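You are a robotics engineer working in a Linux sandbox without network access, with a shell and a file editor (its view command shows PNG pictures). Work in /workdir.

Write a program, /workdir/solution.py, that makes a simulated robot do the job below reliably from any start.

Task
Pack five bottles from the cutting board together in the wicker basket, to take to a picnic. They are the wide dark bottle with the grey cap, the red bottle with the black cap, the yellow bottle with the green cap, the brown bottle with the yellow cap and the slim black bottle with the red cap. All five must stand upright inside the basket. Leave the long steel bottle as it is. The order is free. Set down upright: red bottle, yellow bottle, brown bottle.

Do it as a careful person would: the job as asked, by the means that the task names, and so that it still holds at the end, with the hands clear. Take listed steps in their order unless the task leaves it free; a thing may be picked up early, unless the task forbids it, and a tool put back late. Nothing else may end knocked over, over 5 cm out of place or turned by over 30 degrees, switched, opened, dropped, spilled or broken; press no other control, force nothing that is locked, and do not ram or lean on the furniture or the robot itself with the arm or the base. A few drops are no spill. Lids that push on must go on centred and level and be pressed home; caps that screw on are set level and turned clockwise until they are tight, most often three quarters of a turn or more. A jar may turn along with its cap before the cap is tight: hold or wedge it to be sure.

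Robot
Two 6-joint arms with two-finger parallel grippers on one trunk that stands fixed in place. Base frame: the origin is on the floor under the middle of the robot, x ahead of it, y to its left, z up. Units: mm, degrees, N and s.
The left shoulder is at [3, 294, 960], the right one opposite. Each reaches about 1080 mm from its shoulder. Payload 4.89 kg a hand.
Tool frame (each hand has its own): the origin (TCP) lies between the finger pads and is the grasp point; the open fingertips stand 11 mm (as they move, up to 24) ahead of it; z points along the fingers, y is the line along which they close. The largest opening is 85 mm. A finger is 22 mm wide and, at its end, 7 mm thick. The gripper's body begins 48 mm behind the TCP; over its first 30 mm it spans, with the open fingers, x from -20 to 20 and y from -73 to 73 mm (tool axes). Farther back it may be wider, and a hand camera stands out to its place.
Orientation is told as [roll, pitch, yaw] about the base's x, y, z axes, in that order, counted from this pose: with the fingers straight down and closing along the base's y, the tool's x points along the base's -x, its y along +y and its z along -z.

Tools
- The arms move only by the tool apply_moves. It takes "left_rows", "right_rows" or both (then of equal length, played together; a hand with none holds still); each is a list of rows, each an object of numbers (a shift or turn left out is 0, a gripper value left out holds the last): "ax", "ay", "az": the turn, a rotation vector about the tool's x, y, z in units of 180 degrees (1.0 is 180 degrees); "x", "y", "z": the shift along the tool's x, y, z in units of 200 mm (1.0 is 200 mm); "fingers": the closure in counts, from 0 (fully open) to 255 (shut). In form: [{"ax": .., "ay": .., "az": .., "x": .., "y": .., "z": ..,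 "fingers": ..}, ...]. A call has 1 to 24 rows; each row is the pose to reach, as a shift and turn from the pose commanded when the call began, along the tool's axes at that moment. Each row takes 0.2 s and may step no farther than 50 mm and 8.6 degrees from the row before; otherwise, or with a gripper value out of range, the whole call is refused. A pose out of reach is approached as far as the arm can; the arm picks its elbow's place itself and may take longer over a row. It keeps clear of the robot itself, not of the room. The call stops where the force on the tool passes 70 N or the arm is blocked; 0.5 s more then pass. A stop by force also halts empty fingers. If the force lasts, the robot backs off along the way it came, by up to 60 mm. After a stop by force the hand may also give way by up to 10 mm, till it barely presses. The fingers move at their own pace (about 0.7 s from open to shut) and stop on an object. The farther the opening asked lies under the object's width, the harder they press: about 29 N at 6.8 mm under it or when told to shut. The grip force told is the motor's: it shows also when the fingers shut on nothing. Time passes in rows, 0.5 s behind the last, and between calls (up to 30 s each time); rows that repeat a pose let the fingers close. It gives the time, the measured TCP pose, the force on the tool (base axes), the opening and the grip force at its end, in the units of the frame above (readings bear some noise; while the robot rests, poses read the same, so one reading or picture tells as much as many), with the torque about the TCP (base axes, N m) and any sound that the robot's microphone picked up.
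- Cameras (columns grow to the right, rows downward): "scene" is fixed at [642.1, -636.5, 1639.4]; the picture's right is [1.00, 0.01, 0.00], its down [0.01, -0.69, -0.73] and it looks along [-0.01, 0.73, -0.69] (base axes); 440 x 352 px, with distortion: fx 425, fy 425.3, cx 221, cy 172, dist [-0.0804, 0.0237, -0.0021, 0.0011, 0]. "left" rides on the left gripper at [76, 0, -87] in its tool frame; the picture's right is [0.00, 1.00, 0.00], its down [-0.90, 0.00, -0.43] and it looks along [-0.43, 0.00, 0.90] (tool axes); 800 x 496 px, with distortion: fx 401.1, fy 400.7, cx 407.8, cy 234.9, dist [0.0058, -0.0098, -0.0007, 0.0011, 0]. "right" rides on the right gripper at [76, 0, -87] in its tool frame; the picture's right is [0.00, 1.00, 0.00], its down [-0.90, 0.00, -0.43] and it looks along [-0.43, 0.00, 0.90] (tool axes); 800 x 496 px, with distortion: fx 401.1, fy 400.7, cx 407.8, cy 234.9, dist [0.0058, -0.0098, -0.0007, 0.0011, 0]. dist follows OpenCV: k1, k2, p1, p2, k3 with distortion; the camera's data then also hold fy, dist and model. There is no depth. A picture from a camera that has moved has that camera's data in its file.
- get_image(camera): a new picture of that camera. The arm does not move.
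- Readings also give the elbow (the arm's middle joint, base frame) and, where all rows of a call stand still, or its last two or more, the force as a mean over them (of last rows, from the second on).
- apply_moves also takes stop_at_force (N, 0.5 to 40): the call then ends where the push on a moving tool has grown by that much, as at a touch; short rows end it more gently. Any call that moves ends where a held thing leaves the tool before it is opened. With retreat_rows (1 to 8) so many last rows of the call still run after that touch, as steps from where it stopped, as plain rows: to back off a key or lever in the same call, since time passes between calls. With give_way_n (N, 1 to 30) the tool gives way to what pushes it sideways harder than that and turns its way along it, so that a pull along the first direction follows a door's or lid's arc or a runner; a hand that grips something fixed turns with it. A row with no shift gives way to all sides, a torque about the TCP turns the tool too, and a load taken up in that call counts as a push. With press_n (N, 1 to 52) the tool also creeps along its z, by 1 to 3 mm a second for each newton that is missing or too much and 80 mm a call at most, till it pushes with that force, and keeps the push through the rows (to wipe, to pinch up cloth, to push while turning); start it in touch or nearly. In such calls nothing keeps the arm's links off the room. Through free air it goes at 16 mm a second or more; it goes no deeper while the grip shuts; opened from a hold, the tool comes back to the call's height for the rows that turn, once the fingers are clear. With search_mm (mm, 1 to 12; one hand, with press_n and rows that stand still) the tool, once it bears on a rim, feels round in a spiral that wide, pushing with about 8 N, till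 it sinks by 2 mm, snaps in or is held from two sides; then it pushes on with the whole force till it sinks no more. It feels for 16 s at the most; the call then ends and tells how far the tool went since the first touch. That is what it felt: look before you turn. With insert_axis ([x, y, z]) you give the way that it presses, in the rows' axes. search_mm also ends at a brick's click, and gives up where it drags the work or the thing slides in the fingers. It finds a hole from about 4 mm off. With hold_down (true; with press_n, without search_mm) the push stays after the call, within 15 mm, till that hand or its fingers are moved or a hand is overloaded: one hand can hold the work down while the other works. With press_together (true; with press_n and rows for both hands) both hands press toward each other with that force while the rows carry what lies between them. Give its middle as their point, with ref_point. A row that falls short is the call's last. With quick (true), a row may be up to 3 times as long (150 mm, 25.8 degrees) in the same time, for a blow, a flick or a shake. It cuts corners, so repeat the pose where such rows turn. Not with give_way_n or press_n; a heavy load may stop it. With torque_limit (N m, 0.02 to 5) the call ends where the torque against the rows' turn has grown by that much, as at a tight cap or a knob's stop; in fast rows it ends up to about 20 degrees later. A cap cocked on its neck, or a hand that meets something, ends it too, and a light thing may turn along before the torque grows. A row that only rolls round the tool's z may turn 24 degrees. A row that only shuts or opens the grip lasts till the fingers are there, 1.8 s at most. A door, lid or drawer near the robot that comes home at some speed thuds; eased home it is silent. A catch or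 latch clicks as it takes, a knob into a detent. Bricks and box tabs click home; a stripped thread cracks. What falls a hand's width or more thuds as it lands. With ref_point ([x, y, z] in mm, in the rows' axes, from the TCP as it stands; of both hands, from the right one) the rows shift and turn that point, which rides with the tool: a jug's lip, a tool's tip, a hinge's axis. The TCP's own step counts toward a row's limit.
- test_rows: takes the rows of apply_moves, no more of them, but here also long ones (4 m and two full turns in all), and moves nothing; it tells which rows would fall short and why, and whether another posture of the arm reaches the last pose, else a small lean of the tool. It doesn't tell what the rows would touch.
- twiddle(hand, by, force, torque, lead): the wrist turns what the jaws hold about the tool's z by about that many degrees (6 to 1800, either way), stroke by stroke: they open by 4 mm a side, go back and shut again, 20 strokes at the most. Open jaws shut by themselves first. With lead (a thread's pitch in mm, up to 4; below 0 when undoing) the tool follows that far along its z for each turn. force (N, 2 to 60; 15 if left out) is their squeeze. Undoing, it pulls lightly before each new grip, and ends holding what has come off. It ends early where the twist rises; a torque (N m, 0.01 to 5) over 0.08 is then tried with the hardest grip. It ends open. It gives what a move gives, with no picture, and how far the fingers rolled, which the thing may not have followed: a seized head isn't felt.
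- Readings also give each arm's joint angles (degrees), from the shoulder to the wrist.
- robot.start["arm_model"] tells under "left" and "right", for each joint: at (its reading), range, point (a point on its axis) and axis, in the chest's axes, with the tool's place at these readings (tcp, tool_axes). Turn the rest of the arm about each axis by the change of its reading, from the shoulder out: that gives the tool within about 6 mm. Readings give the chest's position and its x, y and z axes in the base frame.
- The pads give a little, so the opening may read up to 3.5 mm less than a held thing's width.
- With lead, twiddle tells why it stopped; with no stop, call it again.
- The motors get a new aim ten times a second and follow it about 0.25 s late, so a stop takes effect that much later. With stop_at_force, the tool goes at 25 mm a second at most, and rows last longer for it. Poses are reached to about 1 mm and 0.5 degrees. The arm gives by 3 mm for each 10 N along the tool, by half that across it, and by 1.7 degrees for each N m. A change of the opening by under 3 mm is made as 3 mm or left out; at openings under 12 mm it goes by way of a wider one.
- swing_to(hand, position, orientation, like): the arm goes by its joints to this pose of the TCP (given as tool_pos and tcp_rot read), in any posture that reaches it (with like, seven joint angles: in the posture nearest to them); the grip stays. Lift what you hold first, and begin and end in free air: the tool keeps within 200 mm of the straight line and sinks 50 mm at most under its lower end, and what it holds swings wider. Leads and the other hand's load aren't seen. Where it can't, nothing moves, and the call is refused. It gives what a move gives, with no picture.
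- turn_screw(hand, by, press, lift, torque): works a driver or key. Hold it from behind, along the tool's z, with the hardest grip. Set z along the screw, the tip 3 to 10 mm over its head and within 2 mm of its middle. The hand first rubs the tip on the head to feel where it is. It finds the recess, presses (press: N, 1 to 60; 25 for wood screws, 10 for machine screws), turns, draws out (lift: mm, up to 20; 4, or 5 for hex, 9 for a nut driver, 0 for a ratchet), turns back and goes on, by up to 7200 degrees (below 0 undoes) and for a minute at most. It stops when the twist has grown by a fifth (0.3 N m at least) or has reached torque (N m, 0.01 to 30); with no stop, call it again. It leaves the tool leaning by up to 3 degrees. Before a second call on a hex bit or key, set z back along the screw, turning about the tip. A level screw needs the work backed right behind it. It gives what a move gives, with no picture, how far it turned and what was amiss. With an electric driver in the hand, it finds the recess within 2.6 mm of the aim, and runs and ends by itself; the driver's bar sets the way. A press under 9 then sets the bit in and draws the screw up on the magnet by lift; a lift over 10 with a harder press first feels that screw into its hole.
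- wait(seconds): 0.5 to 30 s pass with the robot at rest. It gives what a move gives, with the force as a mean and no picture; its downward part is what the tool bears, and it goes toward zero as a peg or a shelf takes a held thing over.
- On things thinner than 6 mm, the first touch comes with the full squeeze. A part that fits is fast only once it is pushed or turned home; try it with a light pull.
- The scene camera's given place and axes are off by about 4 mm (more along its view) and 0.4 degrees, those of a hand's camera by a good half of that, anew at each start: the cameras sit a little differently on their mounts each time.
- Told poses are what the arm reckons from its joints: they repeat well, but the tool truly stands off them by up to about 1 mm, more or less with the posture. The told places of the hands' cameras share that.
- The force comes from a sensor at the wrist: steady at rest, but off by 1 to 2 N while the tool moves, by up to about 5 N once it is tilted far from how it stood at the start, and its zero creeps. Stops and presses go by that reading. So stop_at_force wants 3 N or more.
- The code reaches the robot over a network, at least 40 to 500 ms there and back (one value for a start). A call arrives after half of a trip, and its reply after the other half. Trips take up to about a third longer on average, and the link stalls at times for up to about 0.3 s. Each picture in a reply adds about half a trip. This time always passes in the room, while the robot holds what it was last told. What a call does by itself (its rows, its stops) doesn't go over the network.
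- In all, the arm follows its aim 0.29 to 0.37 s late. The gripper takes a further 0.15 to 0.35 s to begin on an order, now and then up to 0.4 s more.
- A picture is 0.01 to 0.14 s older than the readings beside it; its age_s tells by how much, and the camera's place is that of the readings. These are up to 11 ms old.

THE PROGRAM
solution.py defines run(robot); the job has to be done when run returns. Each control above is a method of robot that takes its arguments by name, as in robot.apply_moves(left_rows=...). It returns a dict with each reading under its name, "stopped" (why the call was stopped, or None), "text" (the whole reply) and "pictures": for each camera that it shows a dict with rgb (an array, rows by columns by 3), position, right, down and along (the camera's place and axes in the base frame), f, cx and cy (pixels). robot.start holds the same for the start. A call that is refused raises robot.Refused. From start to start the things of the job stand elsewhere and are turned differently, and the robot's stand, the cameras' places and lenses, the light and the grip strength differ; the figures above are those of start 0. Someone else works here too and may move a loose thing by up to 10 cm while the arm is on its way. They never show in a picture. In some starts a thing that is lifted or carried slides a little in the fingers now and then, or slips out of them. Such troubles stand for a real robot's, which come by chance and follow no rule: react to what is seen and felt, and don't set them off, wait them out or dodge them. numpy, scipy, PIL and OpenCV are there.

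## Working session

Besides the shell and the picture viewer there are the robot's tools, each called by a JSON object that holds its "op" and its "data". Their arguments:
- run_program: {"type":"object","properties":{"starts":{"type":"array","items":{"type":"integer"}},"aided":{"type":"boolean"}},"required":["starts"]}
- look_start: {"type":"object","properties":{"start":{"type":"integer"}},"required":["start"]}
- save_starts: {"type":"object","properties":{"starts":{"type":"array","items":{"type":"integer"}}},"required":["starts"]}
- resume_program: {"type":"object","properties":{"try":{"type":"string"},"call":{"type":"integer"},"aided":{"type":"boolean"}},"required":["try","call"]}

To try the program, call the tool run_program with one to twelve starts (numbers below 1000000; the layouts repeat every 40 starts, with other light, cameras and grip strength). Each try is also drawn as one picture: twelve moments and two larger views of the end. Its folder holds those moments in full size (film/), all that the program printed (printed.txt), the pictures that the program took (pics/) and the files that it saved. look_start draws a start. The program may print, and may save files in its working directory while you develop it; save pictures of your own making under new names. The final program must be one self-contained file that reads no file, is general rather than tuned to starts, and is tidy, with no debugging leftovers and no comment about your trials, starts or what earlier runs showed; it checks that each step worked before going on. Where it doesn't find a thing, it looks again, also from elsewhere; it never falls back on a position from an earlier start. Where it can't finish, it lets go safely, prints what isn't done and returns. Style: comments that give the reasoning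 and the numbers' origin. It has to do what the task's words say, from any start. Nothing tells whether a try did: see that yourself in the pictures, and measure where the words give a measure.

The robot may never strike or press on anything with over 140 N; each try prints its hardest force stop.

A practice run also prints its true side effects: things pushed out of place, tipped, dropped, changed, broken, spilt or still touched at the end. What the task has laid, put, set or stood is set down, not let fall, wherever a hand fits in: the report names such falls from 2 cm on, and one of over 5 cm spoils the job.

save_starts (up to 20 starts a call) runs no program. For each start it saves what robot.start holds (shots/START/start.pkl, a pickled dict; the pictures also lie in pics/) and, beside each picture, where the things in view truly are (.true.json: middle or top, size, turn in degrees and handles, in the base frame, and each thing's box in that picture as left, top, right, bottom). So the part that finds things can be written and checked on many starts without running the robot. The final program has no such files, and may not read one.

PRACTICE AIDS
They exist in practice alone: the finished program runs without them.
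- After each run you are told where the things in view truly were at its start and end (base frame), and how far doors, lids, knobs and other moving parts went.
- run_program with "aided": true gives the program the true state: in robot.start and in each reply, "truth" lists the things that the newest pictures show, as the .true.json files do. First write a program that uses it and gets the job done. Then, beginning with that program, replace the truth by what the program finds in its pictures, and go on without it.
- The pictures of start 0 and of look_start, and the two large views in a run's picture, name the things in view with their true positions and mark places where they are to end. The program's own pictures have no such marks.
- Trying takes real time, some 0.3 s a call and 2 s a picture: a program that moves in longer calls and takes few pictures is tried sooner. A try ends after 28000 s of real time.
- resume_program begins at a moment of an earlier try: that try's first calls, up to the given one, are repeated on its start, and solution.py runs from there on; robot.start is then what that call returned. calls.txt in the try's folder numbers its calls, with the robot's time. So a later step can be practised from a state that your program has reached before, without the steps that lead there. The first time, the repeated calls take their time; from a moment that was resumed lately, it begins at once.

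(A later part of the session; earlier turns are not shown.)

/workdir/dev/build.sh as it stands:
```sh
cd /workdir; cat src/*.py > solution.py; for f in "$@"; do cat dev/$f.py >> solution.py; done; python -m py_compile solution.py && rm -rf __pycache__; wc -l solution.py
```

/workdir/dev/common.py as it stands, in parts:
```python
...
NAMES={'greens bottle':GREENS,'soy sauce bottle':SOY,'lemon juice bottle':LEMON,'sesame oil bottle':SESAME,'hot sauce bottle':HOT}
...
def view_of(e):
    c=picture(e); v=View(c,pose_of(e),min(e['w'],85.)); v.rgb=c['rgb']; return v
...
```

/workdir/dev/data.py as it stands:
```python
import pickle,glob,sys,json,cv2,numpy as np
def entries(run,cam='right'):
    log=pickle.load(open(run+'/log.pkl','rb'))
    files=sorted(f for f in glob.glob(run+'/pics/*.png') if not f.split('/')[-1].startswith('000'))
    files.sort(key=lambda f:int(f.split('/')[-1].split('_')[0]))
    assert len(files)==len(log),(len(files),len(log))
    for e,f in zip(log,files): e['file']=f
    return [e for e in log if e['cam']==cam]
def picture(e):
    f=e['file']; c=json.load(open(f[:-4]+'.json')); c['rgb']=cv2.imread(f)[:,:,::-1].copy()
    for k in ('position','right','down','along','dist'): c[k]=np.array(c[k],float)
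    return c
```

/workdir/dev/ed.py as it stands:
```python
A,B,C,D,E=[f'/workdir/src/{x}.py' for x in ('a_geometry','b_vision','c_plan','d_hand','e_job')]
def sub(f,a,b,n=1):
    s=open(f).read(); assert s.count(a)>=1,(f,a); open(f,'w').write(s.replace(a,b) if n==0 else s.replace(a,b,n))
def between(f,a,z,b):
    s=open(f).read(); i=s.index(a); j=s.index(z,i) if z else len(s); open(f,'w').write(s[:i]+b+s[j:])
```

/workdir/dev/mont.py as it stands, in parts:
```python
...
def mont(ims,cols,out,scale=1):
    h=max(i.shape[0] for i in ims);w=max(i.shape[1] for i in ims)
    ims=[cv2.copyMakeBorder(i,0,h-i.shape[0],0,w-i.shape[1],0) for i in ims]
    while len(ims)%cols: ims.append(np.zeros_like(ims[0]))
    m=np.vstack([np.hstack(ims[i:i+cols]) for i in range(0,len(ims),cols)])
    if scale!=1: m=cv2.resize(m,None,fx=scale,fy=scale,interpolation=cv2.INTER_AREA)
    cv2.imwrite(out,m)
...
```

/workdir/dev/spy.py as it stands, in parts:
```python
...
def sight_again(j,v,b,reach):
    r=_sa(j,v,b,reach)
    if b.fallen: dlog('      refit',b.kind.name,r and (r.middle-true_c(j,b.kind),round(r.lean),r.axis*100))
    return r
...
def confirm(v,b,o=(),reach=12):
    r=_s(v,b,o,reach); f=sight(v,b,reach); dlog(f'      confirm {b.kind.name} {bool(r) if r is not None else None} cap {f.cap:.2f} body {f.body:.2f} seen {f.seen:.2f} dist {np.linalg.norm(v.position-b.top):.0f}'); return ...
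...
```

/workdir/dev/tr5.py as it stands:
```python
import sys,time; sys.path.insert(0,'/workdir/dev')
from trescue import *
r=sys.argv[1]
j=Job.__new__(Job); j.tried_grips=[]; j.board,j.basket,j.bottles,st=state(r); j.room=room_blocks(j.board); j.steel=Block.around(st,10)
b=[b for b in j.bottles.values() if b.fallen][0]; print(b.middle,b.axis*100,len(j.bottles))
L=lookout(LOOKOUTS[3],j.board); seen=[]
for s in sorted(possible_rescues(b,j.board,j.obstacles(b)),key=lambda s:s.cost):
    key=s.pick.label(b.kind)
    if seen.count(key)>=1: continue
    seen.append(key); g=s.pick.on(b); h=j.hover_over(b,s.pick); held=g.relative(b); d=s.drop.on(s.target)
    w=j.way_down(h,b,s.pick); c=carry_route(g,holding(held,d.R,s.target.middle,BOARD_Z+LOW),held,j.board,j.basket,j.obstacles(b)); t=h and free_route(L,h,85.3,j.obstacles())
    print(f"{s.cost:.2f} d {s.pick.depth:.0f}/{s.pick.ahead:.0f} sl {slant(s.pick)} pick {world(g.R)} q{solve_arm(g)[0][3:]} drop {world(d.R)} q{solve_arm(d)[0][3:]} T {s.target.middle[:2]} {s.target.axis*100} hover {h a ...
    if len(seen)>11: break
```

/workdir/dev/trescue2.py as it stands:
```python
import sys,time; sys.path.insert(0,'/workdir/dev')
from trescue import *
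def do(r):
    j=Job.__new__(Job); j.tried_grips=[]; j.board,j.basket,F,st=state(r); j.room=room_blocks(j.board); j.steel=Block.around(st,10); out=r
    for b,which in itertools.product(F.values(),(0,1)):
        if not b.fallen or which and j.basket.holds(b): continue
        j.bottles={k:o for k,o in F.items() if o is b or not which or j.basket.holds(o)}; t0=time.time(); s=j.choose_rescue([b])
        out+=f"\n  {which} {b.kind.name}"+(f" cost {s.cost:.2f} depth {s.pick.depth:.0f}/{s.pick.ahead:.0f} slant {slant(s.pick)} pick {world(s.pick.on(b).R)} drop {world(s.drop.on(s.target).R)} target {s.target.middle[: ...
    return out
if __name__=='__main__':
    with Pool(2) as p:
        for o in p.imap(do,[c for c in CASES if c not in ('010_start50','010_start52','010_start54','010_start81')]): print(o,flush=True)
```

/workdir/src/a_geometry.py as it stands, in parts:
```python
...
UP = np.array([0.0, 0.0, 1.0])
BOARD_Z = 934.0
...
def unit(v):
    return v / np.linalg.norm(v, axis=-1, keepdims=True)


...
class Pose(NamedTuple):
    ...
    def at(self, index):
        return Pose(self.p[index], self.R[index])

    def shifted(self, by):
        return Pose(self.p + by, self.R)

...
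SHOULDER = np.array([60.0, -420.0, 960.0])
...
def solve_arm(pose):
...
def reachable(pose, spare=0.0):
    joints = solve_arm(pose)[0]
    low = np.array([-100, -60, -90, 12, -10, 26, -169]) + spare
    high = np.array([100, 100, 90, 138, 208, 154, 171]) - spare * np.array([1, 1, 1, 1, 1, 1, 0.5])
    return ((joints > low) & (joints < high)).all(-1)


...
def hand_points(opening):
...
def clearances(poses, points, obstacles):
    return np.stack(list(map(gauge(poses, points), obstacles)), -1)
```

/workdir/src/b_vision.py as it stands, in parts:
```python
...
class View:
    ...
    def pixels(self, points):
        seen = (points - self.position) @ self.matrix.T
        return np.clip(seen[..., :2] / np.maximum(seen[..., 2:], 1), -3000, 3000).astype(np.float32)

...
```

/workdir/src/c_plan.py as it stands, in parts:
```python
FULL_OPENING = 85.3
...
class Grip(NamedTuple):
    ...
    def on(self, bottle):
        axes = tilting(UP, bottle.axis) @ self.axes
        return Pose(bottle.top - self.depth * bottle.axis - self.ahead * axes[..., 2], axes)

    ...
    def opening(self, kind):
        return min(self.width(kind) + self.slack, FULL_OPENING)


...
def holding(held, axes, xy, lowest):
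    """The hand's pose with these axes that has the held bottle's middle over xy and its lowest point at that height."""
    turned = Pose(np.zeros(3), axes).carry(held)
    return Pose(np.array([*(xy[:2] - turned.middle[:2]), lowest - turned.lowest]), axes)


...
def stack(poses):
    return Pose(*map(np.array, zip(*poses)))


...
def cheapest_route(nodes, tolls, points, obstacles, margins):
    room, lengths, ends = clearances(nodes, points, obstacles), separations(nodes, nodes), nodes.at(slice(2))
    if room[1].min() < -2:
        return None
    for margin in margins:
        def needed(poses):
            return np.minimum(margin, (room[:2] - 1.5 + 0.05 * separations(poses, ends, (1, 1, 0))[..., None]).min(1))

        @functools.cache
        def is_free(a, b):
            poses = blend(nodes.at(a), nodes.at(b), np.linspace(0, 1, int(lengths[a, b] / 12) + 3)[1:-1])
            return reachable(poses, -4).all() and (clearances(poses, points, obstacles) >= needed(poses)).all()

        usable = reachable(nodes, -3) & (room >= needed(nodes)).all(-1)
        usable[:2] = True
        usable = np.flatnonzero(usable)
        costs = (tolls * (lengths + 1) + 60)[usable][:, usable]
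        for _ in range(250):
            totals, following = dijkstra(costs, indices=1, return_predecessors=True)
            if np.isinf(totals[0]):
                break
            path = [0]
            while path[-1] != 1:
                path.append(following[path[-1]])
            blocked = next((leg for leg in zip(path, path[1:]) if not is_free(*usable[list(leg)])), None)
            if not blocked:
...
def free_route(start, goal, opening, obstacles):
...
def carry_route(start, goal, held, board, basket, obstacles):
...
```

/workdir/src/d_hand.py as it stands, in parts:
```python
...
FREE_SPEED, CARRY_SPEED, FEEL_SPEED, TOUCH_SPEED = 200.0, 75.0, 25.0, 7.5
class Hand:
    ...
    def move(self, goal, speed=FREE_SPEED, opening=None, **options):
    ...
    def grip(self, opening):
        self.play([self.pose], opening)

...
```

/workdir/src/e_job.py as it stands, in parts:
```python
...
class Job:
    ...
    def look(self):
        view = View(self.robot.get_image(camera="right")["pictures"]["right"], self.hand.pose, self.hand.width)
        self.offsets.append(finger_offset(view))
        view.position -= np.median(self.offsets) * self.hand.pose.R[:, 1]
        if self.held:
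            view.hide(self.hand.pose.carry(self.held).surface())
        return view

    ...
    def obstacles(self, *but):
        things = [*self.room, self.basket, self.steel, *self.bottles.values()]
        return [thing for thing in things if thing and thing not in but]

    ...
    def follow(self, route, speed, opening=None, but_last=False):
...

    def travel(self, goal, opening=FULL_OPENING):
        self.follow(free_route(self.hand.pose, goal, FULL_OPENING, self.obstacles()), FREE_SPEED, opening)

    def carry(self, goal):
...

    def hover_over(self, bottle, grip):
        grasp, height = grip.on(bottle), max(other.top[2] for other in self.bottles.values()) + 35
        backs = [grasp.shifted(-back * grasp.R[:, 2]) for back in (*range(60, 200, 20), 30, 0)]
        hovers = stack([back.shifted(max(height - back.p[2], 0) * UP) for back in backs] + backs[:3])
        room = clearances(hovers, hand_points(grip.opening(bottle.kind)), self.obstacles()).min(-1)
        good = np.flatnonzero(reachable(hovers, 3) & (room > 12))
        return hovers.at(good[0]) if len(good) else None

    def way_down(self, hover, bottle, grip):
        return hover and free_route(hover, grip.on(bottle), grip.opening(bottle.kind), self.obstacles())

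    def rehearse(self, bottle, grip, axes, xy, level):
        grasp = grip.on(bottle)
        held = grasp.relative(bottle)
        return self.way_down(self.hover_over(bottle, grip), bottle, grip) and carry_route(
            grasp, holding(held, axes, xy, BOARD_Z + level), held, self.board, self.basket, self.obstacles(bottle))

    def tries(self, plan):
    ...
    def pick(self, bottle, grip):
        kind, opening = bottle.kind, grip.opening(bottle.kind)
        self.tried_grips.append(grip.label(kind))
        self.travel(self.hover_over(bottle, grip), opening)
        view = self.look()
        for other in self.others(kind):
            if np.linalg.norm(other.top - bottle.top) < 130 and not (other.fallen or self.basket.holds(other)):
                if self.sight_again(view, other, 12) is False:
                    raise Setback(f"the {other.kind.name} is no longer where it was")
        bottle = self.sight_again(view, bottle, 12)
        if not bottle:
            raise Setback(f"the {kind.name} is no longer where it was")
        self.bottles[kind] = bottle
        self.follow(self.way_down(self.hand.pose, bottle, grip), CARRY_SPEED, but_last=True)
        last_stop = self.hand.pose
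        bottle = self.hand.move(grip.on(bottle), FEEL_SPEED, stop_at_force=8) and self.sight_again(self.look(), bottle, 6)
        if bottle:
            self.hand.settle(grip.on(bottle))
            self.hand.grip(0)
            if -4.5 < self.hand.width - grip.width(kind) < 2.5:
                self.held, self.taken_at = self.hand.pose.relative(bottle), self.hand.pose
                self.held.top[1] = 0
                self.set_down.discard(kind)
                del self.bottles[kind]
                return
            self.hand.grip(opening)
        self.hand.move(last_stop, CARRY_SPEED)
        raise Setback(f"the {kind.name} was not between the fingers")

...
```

```bash
cd /workdir && python - <<'X'
import sys; sys.path.insert(0,'dev')
from ed import *
sub(C,"""        costs = (tolls * (lengths + 1) + 60)[usable][:, usable]
""","""        costs = np.where(np.abs(rolls[:, None] - rolls) < 150, tolls * (lengths + 1) + 60, np.inf)[usable][:, usable]
""")
sub(C,"""    if room[1].min() < -2:
""","""    rolls = solve_arm(nodes)[0][:, 6]
    if room[1].min() < -2:
""")
between(E,"    def hover_over(","    def way_down(",'''    def hover_over(self, bottle, grip):
        grasp, height = grip.on(bottle), max(other.top[2] for other in self.bottles.values()) + 35
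        home = unit((SHOULDER - grasp.p) * [1, 1, 0])
        backs = [grasp.shifted(nearer * home - back * grasp.R[:, 2]) for nearer in (0, 30, 60) for back in range(60, 200, 20)]
        hovers = stack([back.shifted(max(height - back.p[2], 0) * UP) for back in backs[:7]] + backs)
        room = clearances(hovers, hand_points(grip.opening(bottle.kind)), self.obstacles()).min(-1)
        good = np.flatnonzero(reachable(hovers, 3) & (room > 12))
        return hovers.at(good[0]) if len(good) else None

''')
sub(E,"""        return self.way_down(self.hover_over(bottle, grip), bottle, grip) and carry_route(
            grasp, holding(held, axes, xy, BOARD_Z + level), held, self.board, self.basket, self.obstacles(bottle))
""","""        hover = self.hover_over(bottle, grip)
        return (hover and self.way_down(hover, bottle, grip) and self.way_to(hover) and carry_route(
            grasp, holding(held, axes, xy, BOARD_Z + level), held, self.board, self.basket, self.obstacles(bottle)))
""")
sub(E,"        return hover and free_route(hover,","        return free_route(hover,")
sub(E,"""    def travel(self, goal, opening=FULL_OPENING):
        self.follow(free_route(self.hand.pose, goal, FULL_OPENING, self.obstacles()), FREE_SPEED, opening)
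""","""    def way_to(self, goal):
        return free_route(self.hand.pose, goal, FULL_OPENING, self.obstacles())

    def travel(self, goal, opening=FULL_OPENING):
        self.follow(self.way_to(goal), FREE_SPEED, opening)
""")
X
sed -i 's/w=j.way_down(h,b,s.pick);/w=h and j.way_down(h,b,s.pick);/' dev/tr5.py
sed -i 's/j.steel=Block.around(st,10); out=r/j.steel=Block.around(st,10); out=r; j.hand=Hand.__new__(Hand); j.hand.pose=lookout(LOOKOUTS[3],j.board)/' dev/trescue2.py
export OMP_NUM_THREADS=1; python dev/tr5.py 012_start56; python dev/trescue2.py; sh dev/build.sh spy; grep -n "" runs/012_start56/calls.txt | sed -n '184,187p'
```

```text
[769.  53. 959.] [-48.  88.   0.] 5
0.67 d 63/8 sl 70 pick tilt 20 toward -61 q[ 29.  87. 110.  92.] drop tilt 70 toward 0 q[  84.  193.  130. -162.] T [680. 122.] [  0.   0. 100.] hover [-35.   1.  56.] way True carry True travel True
0.81 d 63/8 sl 60 pick tilt 30 toward -61 q[ 27.  85. 120.  96.] drop tilt 60 toward 0 q[  84.  177.  125. -156.] T [680. 122.] [  0.   0. 100.] hover [-69.   1.  69.] way True carry True travel True
1.00 d 10/8 sl -80 pick tilt 10 toward -61 q[ 26.  85. 100. -87.] drop tilt 80 toward -0 q[ 81. 204. 133.   9.] T [680. 122.] [  0.   0. 100.] hover [-29.  -9.  59.] way True carry True travel True
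1.74 d 10/16 sl -70 pick tilt 25 toward -26 q[ 50. 112. 112. -83.] drop tilt 70 toward -15 q[ 84. 179. 143.  29.] T [680.  62.] [  0.   0. 100.] hover [-23.  11. 180.] way True carry True travel True
1.87 d 63/8 sl -80 pick tilt 10 toward -61 q[ 31.  88. 100. -91.] drop tilt 10 toward -30 q[  26.   91.   99. -120.] T [780. 102.] [-87.  50.   0.] hover [-5.  9. 59.] way True carry True travel True
2.31 d 63/8 sl 90 pick tilt 0 toward -151 q[33. 89. 90. 86.] drop tilt 0 toward -120 q[44. 94. 90. 58.] T [720.  82.] [-87.  50.   0.] hover [ 0.  0. 60.] way True carry True travel True
2.41 d 10/8 sl 90 pick tilt 0 toward -151 q[30. 87. 90. 90.] drop tilt 0 toward -120 q[26. 85. 90. 61.] T [780. 102.] [-87.  50.   0.] hover [-24. -18.  60.] way True carry True travel True
2.62 d 10/8 sl 100 pick tilt 10 toward 119 q[33. 88. 80. 87.] drop tilt 10 toward 150 q[44. 88. 81. 59.] T [720.  82.] [-87.  50.   0.] hover [ 5. -9. 59.] way True carry True travel True
2.67 d 10/16 sl 110 pick tilt 20 toward 119 q[35. 88. 70. 84.] drop tilt 20 toward 150 q[36. 78. 73. 55.] T [720.  82.] [-87.  50.   0.] hover [ 10. -18.  56.] way True carry True travel True
3.31 d 10/16 sl 120 pick tilt 30 toward 119 q[37. 87. 60. 80.] drop tilt 30 toward 150 q[27. 66. 66. 50.] T [720.  82.] [-87.  50.   0.] hover [ 14. -26.  52.] way True carry True travel True
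010_start51
  0 yellow bottle cost 3.08 depth 63/16 slant 110 pick tilt 20 toward 66 drop tilt 20 toward -60 target [840. -48.] axis [ 50. -87.   0.] 11s
  1 yellow bottle cost 2.02 depth 63/16 slant 90 pick tilt 15 toward -24 drop tilt 15 toward 90 target [720. 172.] axis [-100.    0.    0.] 8s
010_start53
  0 yellow bottle cost 0.84 depth 10/8 slant 30 pick tilt 1 toward 4 drop tilt 30 toward 0 target [820. -88.] axis [  0.   0. 100.] 14s
  1 yellow bottle cost 0.84 depth 10/8 slant 30 pick tilt 1 toward 4 drop tilt 30 toward 0 target [820. -88.] axis [  0.   0. 100.] 13s
010_start55
  0 brown bottle NONE 7s
  1 brown bottle cost 1.88 depth 68/8 slant 100 pick tilt 10 toward 66 drop tilt 10 toward 120 target [760.  82.] axis [-50.  87.   0.] 8s
010_start56
  0 yellow bottle NONE 0s
  1 yellow bottle cost 1.77 depth 63/8 slant 90 pick tilt 5 toward -91 drop tilt 0 toward -180 target [720. 122.] axis [-100.    0.    0.] 8s
010_start57
  0 red bottle cost 2.59 depth 120/16 slant -80 pick tilt 19 toward -41 drop tilt 18 toward 56 target [770. 132.] axis [-100.    0.    0.] 11s
  1 red bottle cost 2.34 depth 68/16 slant 100 pick tilt 17 toward 28 drop tilt 18 toward 94 target [770. 152.] axis [-87.  50.   0.] 8s
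010_start58
  0 red bottle cost 3.06 depth 120/16 slant 100 pick tilt 4 toward 63 drop tilt 10 toward 90 target [660.  52.] axis [  0. 100.   0.] 8s
  1 red bottle cost 2.00 depth 68/8 slant 100 pick tilt 4 toward 63 drop tilt 10 toward -180 target [720.  72.] axis [-100.    0.    0.] 8s
010_start59
  0 yellow bottle NONE 0s
010_start80
  0 red bottle NONE 25s
  0 slim black bottle cost 0.82 depth 10/8 slant -10 pick tilt 37 toward -4 drop tilt 10 toward -75 target [ 820. -188.] axis [  0.   0. 100.] 13s
006_start16
  0 yellow bottle cost 1.81 depth 63/8 slant -100 pick tilt 10 toward 39 drop tilt 10 toward 120 target [760.  82.] axis [-50.  87.   0.] 12s
  1 yellow bottle cost 1.81 depth 63/8 slant -100 pick tilt 10 toward 39 drop tilt 10 toward 120 target [760.  82.] axis [-50.  87.   0.] 13s
006_start14
  0 wide dark bottle cost 0.79 depth 6/8 slant 40 pick tilt 5 toward 36 drop tilt 40 toward 30 target [ 820. -138.] axis [  0.   0. 100.] 9s
  0 red bottle cost 2.88 depth 120/16 slant -100 pick tilt 18 toward 3 drop tilt 18 toward 94 target [780. 102.] axis [-87.  50.   0.] 12s
  1 red bottle cost 2.88 depth 120/16 slant -100 pick tilt 18 toward 3 drop tilt 18 toward 94 target [780. 102.] axis [-87.  50.   0.] 12s
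006_start17
  0 slim black bottle cost 2.71 depth 144/16 slant -110 pick tilt 25 toward 58 drop tilt 20 toward -30 target [790. 132.] axis [ 87. -50.   0.] 10s
  1 slim black bottle cost 2.71 depth 144/16 slant -110 pick tilt 25 toward 58 drop tilt 20 toward -30 target [790. 132.] axis [ 87. -50.   0.] 10s
1479 solution.py
184:184 498.5 s apply_moves
185:185 498.6 s get_image
186:186 501.2 s apply_moves
187:187 501.3 s get_image
```

{"op": "resume_program", "data": {"try": "012_start56", "call": 186, "aided": true}}

```text
start 56: the program ran to its end; ended at 662 s after 63 calls; force stops 0; side effects: none; picture: runs/013_start56/film.png
truly, at the start (base frame, mm): greens bottle middle [828.0, -149.0, 1005.0], turned 174.0 degrees; woven basket top [680.0, -90.0, 939.0], turned -90.0 degrees; hot sauce bottle middle [645.0, 60.0, 1009.0], turned -90.0 degrees; lemon juice bottle middle [647.0, 125.0, 1004.0], turned 0.0 degrees; sesame oil bottle middle [778.0, 140.0, 1009.0], turned 144.0 degrees; soy sauce bottle middle [841.0, 21.0, 1024.0], turned 174.0 degrees; woven basket middle [680.0, -90.0, 984.0], turned -90.0 degrees; greens bottle cap middle [829.0, -149.0, 1072.0], turned 174.0 degrees; freezer door middle [475.0, 544.0, 1319.0], turned to 0.0 degrees (shut 0.0, open 115.0); cutting board middle [810.0, -8.0, 926.0], turned -90.0 degrees
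truly, at the end (base frame, mm): greens bottle middle [654.0, -115.0, 1011.0], turned 174.0 degrees; hot sauce bottle middle [712.0, -91.0, 1014.0], turned -110.0 degrees; lemon juice bottle middle [709.0, -35.0, 1009.0], turned -118.0 degrees; sesame oil bottle middle [713.0, -150.0, 1014.0], turned 174.0 degrees; soy sauce bottle middle [646.0, -40.0, 1029.0], turned 174.0 degrees; greens bottle cap middle [654.0, -115.0, 1078.0], turned 174.0 degrees; freezer door middle [475.0, 544.0, 1319.0], turned to 0.0 degrees (shut 0.0, open 115.0); woven basket middle [680.0, -90.0, 984.0], turned -90.0 degrees
truly, parts that move: freezer door turns from 0 (shut) to 115 (open) degrees: 0 at the start, 0 to 0 on the way, 0 at the end; faucet lever turns from 0 (shut) to 32 (open) degrees: -0 at the start, -0 to -0 on the way, -0 at the end; faucet spout turns from 0 (shut) to 95 (open) degrees: 0 at the start, 0 to 0 on the way, 0 at the end
All five bottles stand in the basket.
```

```bash
cd /workdir && grep -v "confirm\|rim score\|picture" runs/013_start56/dev.log | sed -n '8,48p' | cut -c1-190
```

```text
< survey views 4 off 0.70 board [800. -12.] basket err (array([-2.7, -1.8]), np.float64(-0.2)) wide[-3.8 -2.3  1. ] slim[-2.8 -2.4  0. ] brown[-2.7 -3.1  0. ] red[-2.6 -2.5  0. ] yellow[-3.1
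> choose_rescue 
< choose_rescue yellow bottle cost 0.67 depth 63/8.0 slant 70 target [ 670.  118. 1004.] [  0.   0. 100.]
> pick 
    [12] apply_moves t=539.0 p=[728.4, 65.1, 1067.5] o=[-0.4, -20.3, -59.9] w=64.0 F=[0.1, -0.2, 0.6] T=[0.11, 0.02, 0.0]  
    [13] apply_moves t=540.6 p=[727.9, 66.4, 1023.1] o=[0.3, -20.0, -60.1] w=64.0 F=[0.0, -0.7, 0.4] T=[0.16, 0.01, 0.01]  
      refit yellow bottle (array([ 0.9, -1.1,  1. ]), 90, array([-51.2,  85.9,   0. ]))
    [15] apply_moves t=543.3 p=[767.1, 70.7, 1010.9] o=[0.8, -20.1, -59.3] w=64.0 F=[-0.5, -0.1, -0.3] T=[0.05, -0.09, 0.01]  
    [16] apply_moves t=546.1 p=[766.8, 70.3, 967.3] o=[0.8, -20.1, -59.3] w=64.0 F=[-0.1, -0.4, 0.9] T=[0.15, -0.01, 0.01]  
      refit yellow bottle (array([-2.4, -2.8,  1. ]), 90, array([-45.6,  89. ,   0. ]))
    [18] apply_moves t=548.1 p=[764.5, 68.6, 966.5] o=[-3.0, -19.8, -62.2] w=64.0 F=[-0.6, -0.6, -0.6] T=[0.1, -0.07, 0.03]  
    [19] apply_moves t=550.1 p=[764.3, 68.8, 967.0] o=[-2.9, -19.8, -62.2] w=48.1 F=[-0.3, -0.9, 2.5] T=[0.18, -0.05, 0.0]  
      truth lemon juice bottle [771.0, 63.0, 958.0] -> [768.0, 61.0, 958.0] tilt 90 yaw 27.0
< pick err [-1.2  0.2 -0.6] w 48.1
    [20] apply_moves t=554.5 p=[761.7, 64.4, 1026.9] o=[-11.1, -23.8, -19.8] w=48.1 F=[0.2, -0.4, -3.7] T=[0.06, -0.02, -0.04]  
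      truth lemon juice bottle [768.0, 61.0, 958.0] -> [770.0, 59.0, 1019.0] tilt 94 yaw 69.0
    [21] apply_moves t=558.2 p=[758.8, 59.6, 1086.8] o=[-20.9, -22.0, 22.7] w=47.6 F=[0.7, -0.1, -3.9] T=[0.01, -0.01, -0.09]  
      truth lemon juice bottle [770.0, 59.0, 1019.0] -> [769.0, 59.0, 1079.0] tilt 93 yaw 107.0
    [22] apply_moves t=560.6 p=[758.1, 59.7, 1037.8] o=[-20.4, -21.9, 22.9] w=48.1 F=[1.1, -0.1, -2.6] T=[0.05, 0.15, -0.08]  
      truth lemon juice bottle [769.0, 59.0, 1079.0] -> [768.0, 59.0, 1030.0] tilt 93 yaw 107.0
    [23] apply_moves t=563.2 p=[708.6, 109.8, 1036.2] o=[-20.4, -21.8, 22.4] w=47.6 F=[1.4, -0.3, -3.7] T=[0.06, 0.1, -0.08]  
      truth lemon juice bottle [768.0, 59.0, 1030.0] -> [719.0, 109.0, 1028.0] tilt 90 yaw 105.0
    [24] apply_moves t=565.1 p=[709.2, 108.7, 999.2] o=[-20.3, -21.7, 22.9] w=47.6 F=[1.0, 0.0, -2.6] T=[0.03, 0.12, -0.08]  
      truth lemon juice bottle [719.0, 109.0, 1028.0] -> [720.0, 108.0, 991.0] tilt 90 yaw 105.0
    [25] apply_moves t=568.7 p=[685.3, 110.8, 1013.1] o=[-40.1, -9.5, 61.2] w=47.6 F=[1.5, 0.2, -4.4] T=[-0.05, -0.02, -0.16]  
      truth lemon juice bottle [720.0, 108.0, 991.0] -> [696.0, 113.0, 1005.0] tilt 82 yaw 138.0
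    [26] apply_moves t=572.5 p=[663.0, 113.0, 1025.8] o=[-47.8, 11.4, 94.7] w=47.6 F=[1.7, 0.9, -4.8] T=[-0.11, -0.16, -0.24]  
      truth lemon juice bottle [696.0, 113.0, 1005.0] -> [672.0, 117.0, 1018.0] tilt 64 yaw 178.0
    [27] apply_moves t=576.0 p=[662.9, 115.6, 1036.3] o=[-45.3, 45.1, 118.3] w=47.6 F=[1.5, 0.5, -5.3] T=[-0.05, -0.34, -0.23]  
      truth lemon juice bottle [672.0, 117.0, 1018.0] -> [671.0, 118.0, 1027.0] tilt 32 yaw -145.0
    [28] apply_moves t=579.8 p=[661.5, 118.2, 1045.8] o=[-0.6, 69.8, 179.3] w=47.6 F=[2.0, 0.2, -6.2] T=[0.0, -0.53, -0.19]  
      truth lemon juice bottle [671.0, 118.0, 1027.0] -> [671.0, 118.0, 1037.0] tilt 3 yaw -118.0
> lower aim [669.8 117.6 934.2] local [209.3   8.2] basket err (array([-2.7, -1.8]), np.float64(-0.2)) held err [-1.1 -0. ]
    [29] apply_moves t=581.1 p=[661.6, 118.2, 1045.8] o=[-0.7, 69.8, 179.3] w=47.6 F=[1.8, -0.1, -6.4] T=[0.03, -0.57, -0.15]  
    [30] apply_moves t=582.7 p=[662.9, 118.5, 1035.6] o=[0.5, 70.4, -179.6] w=47.6 F=[2.0, 0.5, -4.9] T=[-0.01, -0.37, -0.23]  
      truth lemon juice bottle [671.0, 118.0, 1037.0] -> [673.0, 118.0, 1027.0] tilt 3 yaw -118.0
    [31] apply_moves t=587.1 p=[662.3, 118.4, 1013.9] o=[0.7, 70.0, -179.1] w=47.6 F=[2.2, 0.6, -2.7] T=[0.01, -0.45, -0.22] stopped in row 19 (right hand): the force on the tool changed by 
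      truth lemon juice bottle [673.0, 118.0, 1027.0] -> [672.0, 118.0, 1005.0] tilt 3 yaw -118.0
< lower True foot [670.  117.3 934.3]
    [32] apply_moves t=588.5 p=[662.3, 118.4, 1013.9] o=[0.7, 70.0, -179.1] w=64.0 F=[2.2, 0.3, -2.8] T=[0.01, -0.41, -0.19]  
      truth lemon juice bottle [672.0, 118.0, 1005.0] -> [676.0, 118.0, 1004.0] tilt 0 yaw -118.0
```

View /workdir/runs/013_start56/film.png

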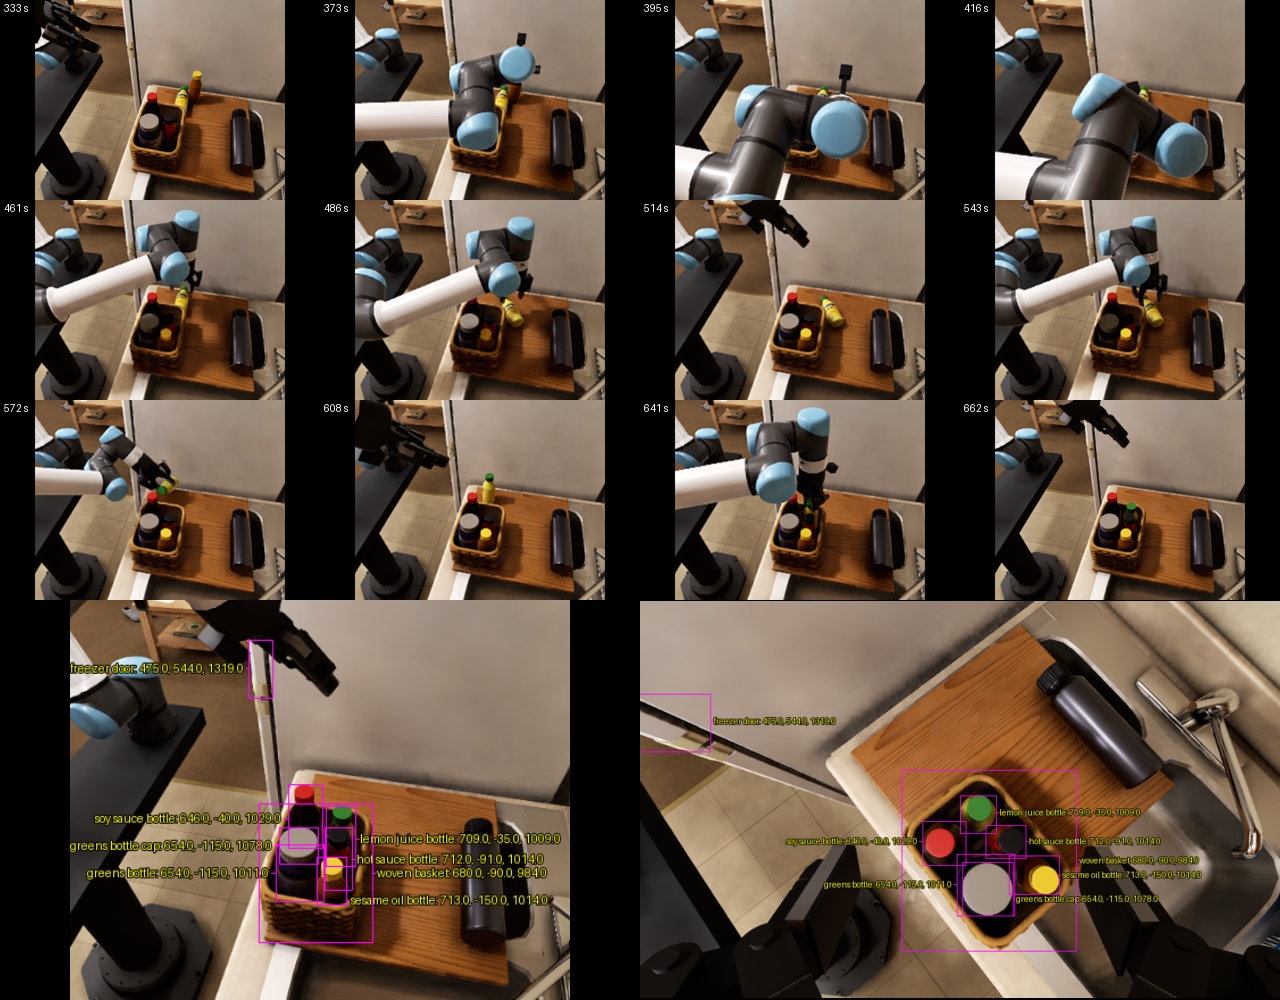

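```bash
cd /workdir && python - <<'X'
import sys; sys.path.insert(0,'dev')
from ed import *
sub(E,"""        bottle = self.hand.move(grip.on(bottle), FEEL_SPEED, stop_at_force=8) and self.sight_again(self.look(), bottle, 6)
        if bottle:
""","""        arrived = self.hand.move(grip.on(bottle), FEEL_SPEED, stop_at_force=8)
        if arrived and not bottle.fallen:
            bottle = confirm(self.look(), bottle, reach=6)
        if arrived and bottle:
""")
X
sh dev/build.sh spy
```

```text
1481 solution.py
```

{"op": "resume_program", "data": {"try": "010_start80", "call": 116, "aided": true}}

```text
start 80: the program ran to its end; ended at 521 s after 62 calls; force stops 0; side effects: none; picture: runs/014_start80/film.png
truly, at the start (base frame, mm): greens bottle middle [837.0, -164.0, 1005.0], turned 128.0 degrees; woven basket top [680.0, -140.0, 939.0], turned -90.0 degrees; hot sauce bottle middle [661.0, 85.0, 1009.0], turned -96.0 degrees; lemon juice bottle middle [732.0, 77.0, 1004.0], turned 173.0 degrees; sesame oil bottle middle [821.0, 17.0, 1009.0], turned -1.0 degrees; soy sauce bottle middle [897.0, 103.0, 1023.0], turned -96.0 degrees; freezer door middle [475.0, 494.0, 1319.0], turned to 0.0 degrees (shut 0.0, open 115.0); sweetener box middle [614.0, -645.0, 992.0], turned -98.0 degrees; dish soap trigger middle [512.0, -978.0, 1143.0], turned to -0.0 degrees (shut 0.0, open 22.0); lip balm pot middle [522.0, 346.0, 1573.0], turned -90.0 degrees; coffee scoop middle [586.0, 206.0, 1572.0], turned -124.0 degrees
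truly, at the end (base frame, mm): greens bottle middle [698.0, -104.0, 1011.0], turned 108.0 degrees; hot sauce bottle middle [634.0, -123.0, 1016.0], turned -172.0 degrees; lemon juice bottle middle [646.0, -204.0, 1009.0], turned -141.0 degrees; sesame oil bottle middle [644.0, -73.0, 1014.0], turned 59.0 degrees; soy sauce bottle middle [706.0, -181.0, 1029.0], turned -141.0 degrees; greens bottle cap middle [698.0, -104.0, 1078.0], turned 108.0 degrees; freezer door middle [475.0, 494.0, 1319.0], turned to 0.0 degrees (shut 0.0, open 115.0); lip balm pot middle [522.0, 346.0, 1573.0], turned -90.0 degrees; woven basket middle [679.0, -141.0, 984.0], turned -90.0 degrees; coffee scoop middle [586.0, 206.0, 1572.0], turned -124.0 degrees; magnesium bottle cap middle [532.0, 373.0, 1599.0], turned -7.0 degrees; cinnamon bottle middle [560.0, 289.0, 1616.0], turned -110.0 degrees; portafilter middle [668.0, 206.0, 1581.0], turned -104.0 degrees; microwave start key middle [724.0, 221.0, 1598.0], slid to -0.0 (shut 0.0, open 3.0)
truly, parts that move: freezer door turns from 0 (shut) to 115 (open) degrees: 0 at the start, 0 to 0 on the way, 0 at the end; dish soap trigger turns from 0 (shut) to 22 (open) degrees: -0 at the start, -0 to -0 on the way, -0 at the end; faucet spout turns from 0 (shut) to 95 (open) degrees: 0 at the start, 0 to 0 on the way, 0 at the end; faucet lever turns from 0 (shut) to 32 (open) degrees: -0 at the start, -0 to -0 on the way, -0 at the end; microwave start key slides from 0 (shut) to 3 (open) mm: -0 at the start, -0 to -0 on the way, -0 at the end
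All five bottles stand in the basket.
```

{"op": "resume_program", "data": {"try": "010_start59", "call": 93, "aided": true}}

```text
start 59: the program ran to its end; ended at 1324 s after 355 calls; force stops 0; side effects: lemon juice bottle tipped; picture: runs/015_start59/film.png
truly, at the start (base frame, mm): greens bottle middle [845.0, -71.0, 1005.0], turned 95.0 degrees; woven basket top [680.0, -90.0, 939.0], turned -90.0 degrees; hot sauce bottle middle [729.0, 96.0, 1009.0], turned 86.0 degrees; lemon juice bottle middle [844.0, 154.0, 1004.0], turned -34.0 degrees; sesame oil bottle middle [633.0, 134.0, 1009.0], turned 179.0 degrees; soy sauce bottle middle [830.0, 21.0, 1024.0], turned -28.0 degrees; woven basket middle [680.0, -90.0, 984.0], turned -90.0 degrees; greens bottle cap middle [846.0, -71.0, 1072.0], turned 95.0 degrees; freezer door middle [475.0, 544.0, 1319.0], turned to 0.0 degrees (shut 0.0, open 115.0); cutting board middle [810.0, -8.0, 926.0], turned -90.0 degrees; sweetener box middle [614.0, -595.0, 992.0], turned -98.0 degrees
truly, at the end (base frame, mm): greens bottle middle [817.0, -78.0, 1005.0], turned -45.0 degrees; hot sauce bottle middle [657.0, 60.0, 1009.0], turned 112.0 degrees; lemon juice bottle middle [678.0, -157.0, 996.0], turned -76.0 degrees; sesame oil bottle middle [660.0, -78.0, 1014.0], turned 174.0 degrees; soy sauce bottle middle [830.0, 21.0, 1024.0], turned -28.0 degrees; greens bottle cap middle [818.0, -78.0, 1072.0], turned -45.0 degrees; woven basket middle [680.0, -90.0, 984.0], turned -90.0 degrees; cutting board middle [810.0, -8.0, 926.0], turned -90.0 degrees; freezer door middle [475.0, 544.0, 1319.0], turned to 0.0 degrees (shut 0.0, open 115.0); steel bottle middle [961.0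, -44.0, 968.0], turned 0.0 degrees; steel bottle cap middle [961.0, 64.0, 968.0], turned 0.0 degrees
truly, parts that move: freezer door turns from 0 (shut) to 115 (open) degrees: 0 at the start, 0 to 0 on the way, 0 at the end; faucet spout turns from 0 (shut) to 95 (open) degrees: 0 at the start, 0 to 0 on the way, 0 at the end; faucet lever turns from 0 (shut) to 32 (open) degrees: -0 at the start, -0 to -0 on the way, -0 at the end
Looking again: the brown bottle was not between the fingers.
Looking again: the brown bottle was not between the fingers.
Looking again: the brown bottle was not between the fingers.
Looking again: the brown bottle was not between the fingers.
Stopping: the brown bottle was not between the fingers.
Not packed: wide dark bottle, slim black bottle, yellow bottle, red bottle.
```

{"op": "resume_program", "data": {"try": "010_start53", "call": 76, "aided": true}}

```text
start 53: the program ran to its end; ended at 448 s after 90 calls; force stops 0; side effects: none; picture: runs/016_start53/film.png
truly, at the start (base frame, mm): greens bottle middle [840.0, -70.0, 1005.0], turned 113.0 degrees; woven basket top [680.0, -40.0, 939.0], turned -90.0 degrees; hot sauce bottle middle [641.0, 211.0, 1009.0], turned -83.0 degrees; lemon juice bottle middle [842.0, 167.0, 1004.0], turned -135.0 degrees; sesame oil bottle middle [735.0, 185.0, 1009.0], turned -90.0 degrees; soy sauce bottle middle [837.0, 47.0, 1024.0], turned -167.0 degrees; woven basket middle [680.0, -40.0, 984.0], turned -90.0 degrees; greens bottle cap middle [841.0, -70.0, 1072.0], turned 113.0 degrees; freezer door middle [475.0, 594.0, 1319.0], turned to 0.0 degrees (shut 0.0, open 115.0); sweetener box middle [614.0, -545.0, 992.0], turned -98.0 degrees
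truly, at the end (base frame, mm): greens bottle middle [702.0, -4.0, 1011.0], turned 114.0 degrees; woven basket top [679.0, -40.0, 939.0], turned -90.0 degrees; hot sauce bottle middle [640.0, 23.0, 1014.0], turned -4.0 degrees; lemon juice bottle middle [647.0, -95.0, 1009.0], turned 87.0 degrees; sesame oil bottle middle [647.0, -40.0, 1014.0], turned -131.0 degrees; soy sauce bottle middle [705.0, -78.0, 1029.0], turned -146.0 degrees; greens bottle cap middle [703.0, -4.0, 1078.0], turned 114.0 degrees; woven basket middle [679.0, -40.0, 984.0], turned -90.0 degrees; freezer door middle [475.0, 594.0, 1319.0], turned to 0.0 degrees (shut 0.0, open 115.0)
truly, parts that move: freezer door turns from 0 (shut) to 115 (open) degrees: 0 at the start, 0 to 0 on the way, 0 at the end; faucet spout turns from 0 (shut) to 95 (open) degrees: 0 at the start, 0 to 0 on the way, 0 at the end; faucet lever turns from 0 (shut) to 32 (open) degrees: -0 at the start, -0 to -0 on the way, -0 at the end
All five bottles stand in the basket.
```

```bash
cd /workdir && grep "^< survey\|^< choose\|^!\|truth hot\|^< lower\|refit" runs/014_start80/dev.log | cut -c1-330; echo; grep "^< survey\|^< choose\|^!\|^< lower\|refit" runs/015_start59/dev.log | sed 's/views 4 off.*)) //' | cut -c1-200 | head -48
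```

```text
< survey views 4 off 0.35 board [812. -60.] basket err (array([0.8, 4.8]), np.float64(0.0)) yellow[ 3.   0.6 -1. ] wide[0.5 2.5 1. ] red[-2.8 22.4 -2. ] slim[3.5 3.2 0.5] lean 41 axis [-62.1  21.4  75.4]
< choose_rescue slim black bottle cost 0.82 depth 10/8.0 slant -10 target [ 822. -130. 1024.] [  0.   0. 100.]
      refit slim black bottle (array([ 3. ,  2.6, -2.5]), 41, array([-62.4,  19.4,  75.7]))
      truth hot sauce bottle [634.0, -120.0, 1016.0] -> [634.0, -120.0, 1016.0] tilt 19 yaw -172.0
      truth hot sauce bottle [634.0, -120.0, 1016.0] -> [634.0, -123.0, 1016.0] tilt 18 yaw -172.0
< lower True foot [ 822.1 -129.9  939.9]
< survey views 4 off 0.38 board [812. -60.] basket err (array([0.8, 5. ]), np.float64(0.0)) slim[-0.4  0.8  0. ] yellow[3.  5.3 0. ] red[-2.5 21.8 -2. ] wide[1.4 2.2 1. ] brown[2.4 1.6 0. ]
< choose_rescue None
< choose_step slim black bottle cost 0.818 pick (-130, 30) drop (-110, 30) at [-40.8 -28.9]
< lower True foot [ 706.7 -177.8  939.5]
< survey views 4 off 0.35 board [812. -60.] basket err (array([1.2, 4.8]), np.float64(0.0)) wide[1.  2.3 1. ] slim[1.2 3.  0. ] yellow[3.3 4.9 0. ] red[-2.3 22.1 -2. ] brown[2.8 1.5 0. ]

< survey wide[-0.   0.3  1. ] red[-0.5  1.6  0. ] slim[-1.  -1.1  0. ] brown[-0.3  0.5  0. ] yellow[0.7 2.2 3.5] lean 55 axis [-81.4 -10.2  57.2]
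< choose_rescue None
< choose_rescue red bottle cost 0.58 depth 10/8.0 slant 0 target [ 658.   62. 1009.] [  0.   0. 100.]
< lower True foot [658.2  60.7 933.8]
< survey wide[-0.  0.  1.] slim[-1.2 -1.4  0. ] red[ 0.6 -0.3  0. ] brown[-0.3 -0.1  0. ] yellow[0.1 2.1 3.5] lean 55 axis [-81.3 -10.4  57.2]
< choose_rescue None
< choose_rescue wide dark bottle cost 0.59 depth 6/8.0 slant -10 target [ 818.  -78. 1007.] [  0.   0. 100.]
< lower True foot [818.1 -78.9 933.6]
< survey wide[-0.7  0.7  2. ] slim[-1.  -1.4  0. ] brown[-0.3 -0.1  0. ] red[ 0.6 -0.6  0. ] yellow[-0.3  1.9  4.3] lean 54 axis [-80.2 -10.   58.9]
< choose_rescue None
< choose_rescue brown bottle cost 0.52 depth 10/8.0 slant -10 target [ 658.  -78. 1009.] [  0.   0. 100.]
< lower True foot [657.9 -77.8 939.2]
< survey wide[-0.4  0.4  2. ] slim[-1.  -1.7  0. ] brown[-0.   1.3  0. ] red[ 0.9 -0.6  0. ] yellow[-0.1  1.7  3.9] lean 54 axis [-80.7  -9.9  58.2]
< choose_rescue None
< choose_rescue brown bottle cost 0.51 depth 10/8.0 slant 0 target [ 658.  -78. 1009.] [  0.   0. 100.]
< lower True foot [657.4 -77.8 939.2]
< survey wide[-0.4  0.4  2. ] slim[-0.7 -1.7  0. ] brown[-0.2  0.8  0. ] red[ 0.9 -0.3  0. ] yellow[-0.4  1.8  4.2] lean 54 axis [-80.3 -10.3  58.7]
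< choose_rescue None
< choose_rescue brown bottle cost 0.55 depth 10/8.0 slant -30 target [ 658.  -78. 1009.] [  0.   0. 100.]
< lower True foot [657.1 -77.2 939. ]
< survey wide[-0.7  0.4  2. ] slim[-1.  -1.4  0. ] brown[-0.1  0.9  0. ] red[ 0.6 -0.3  0. ] yellow[-0.1  2.   4.3] lean 54 axis [-80.3 -10.2  58.7]
< choose_rescue None
< choose_rescue brown bottle cost 0.55 depth 10/8.0 slant -20 target [ 658.  -78. 1009.] [  0.   0. 100.]
! pick Setback('the brown bottle was not between the fingers')
< survey wide[-1.  1.  2.] slim[-1.2 -1.4  0. ] brown[-0.1  1.2  0. ] red[ 0.6 -0.3  0. ] yellow[1.  2.6 2.5] lean 56 axis [-82.4 -10.3  55.7]
< choose_rescue None
< choose_rescue brown bottle cost 0.55 depth 10/8.0 slant -40 target [ 658.  -78. 1009.] [  0.   0. 100.]
< lower True foot [658.4 -77.2 939. ]
< survey wide[-1.  1.  2.] brown[0.1 0.8 0. ] red[ 0.3 -0.   0. ] slim[-1.2 -1.1  0. ] yellow[1.3 2.5 2.5] lean 56 axis [-82.3 -10.6  55.8]
< choose_rescue None
< choose_rescue brown bottle cost 0.55 depth 10/8.0 slant -50 target [ 658.  -78. 1009.] [  0.   0. 100.]
! pick Setback('the brown bottle was not between the fingers')
< survey wide[-1.   0.4  2. ] slim[-1.2 -1.9  0. ] brown[-0.2  0.8  0. ] red[ 0.3 -0.3  0. ] yellow[1.1 2.  2.7] lean 56 axis [-82.2 -10.9  56. ]
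< choose_rescue None
< choose_rescue brown bottle cost 0.55 depth 10/8.0 slant -60 target [ 658.  -78. 1009.] [  0.   0. 100.]
< lower True foot [658.4 -78.3 938.8]
< survey slim[-1.2 -1.3  0. ] brown[-0.5  1.   0. ] red[ 0.3 -0.6  0. ] wide[-0.7  1.   2. ] yellow[1.1 2.  2.8] lean 56 axis [-82.2 -11.1  55.8]
< choose_rescue None
< choose_rescue brown bottle cost 0.55 depth 10/8.0 slant -70 target [ 658.  -78. 1009.] [  0.   0. 100.]
! pick Setback('the brown bottle was not between the fingers')
< survey brown[-0.5  1.6  0. ] red[ 0.6 -0.3  0. ] wide[-0.4  0.7  2. ] slim[-1. -1.  0.] yellow[-0.1  2.3  3.4] lean 55 axis [-81.4 -11.   57.1]
< choose_rescue None
< choose_rescue brown bottle cost 0.51 depth 10/8.0 slant -10 target [ 658.  -78. 1009.] [  0.   0. 100.]
! pick Setback('the brown bottle was not between the fingers')
< survey wide[-0.7  1.   2. ] slim[-1.6 -1.3  0. ] brown[-0.5  1.   0. ] red[ 0.3 -0.6  0. ] yellow[-0.   2.2  3.5] lean 55 axis [-81.1 -10.1  57.6]
< choose_rescue None
< choose_rescue brown bottle cost 0.51 depth 10/8.0 slant 0 target [ 658.  -78. 1009.] [  0.   0. 100.]
< lower True foot [657.7 -78.1 939.2]
```

```bash
cd /workdir && python - <<'E'
import sys; sys.path.insert(0,'dev')
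from common import *
E=entries('runs/014_start80'); ims=[]
for e in E[-4:]:
    v=view_of(e); c=v.pixels(np.array([[679,-141,1040.]]))[0].astype(int); im=v.rgb[:,:,::-1]
    ims.append(cv2.resize(im[max(c[1]-130,0):c[1]+130,c[0]-130:c[0]+130],None,fx=1.4,fy=1.4))
mont(ims,4,'dev/o.png'); print([(n,t['tilt']) for n,t in E[-1]['known'].items() if n in NAMES])
E
```

```text
[('greens bottle', 0), ('hot sauce bottle', 18), ('lemon juice bottle', 0), ('sesame oil bottle', 0), ('soy sauce bottle', 0)]
```

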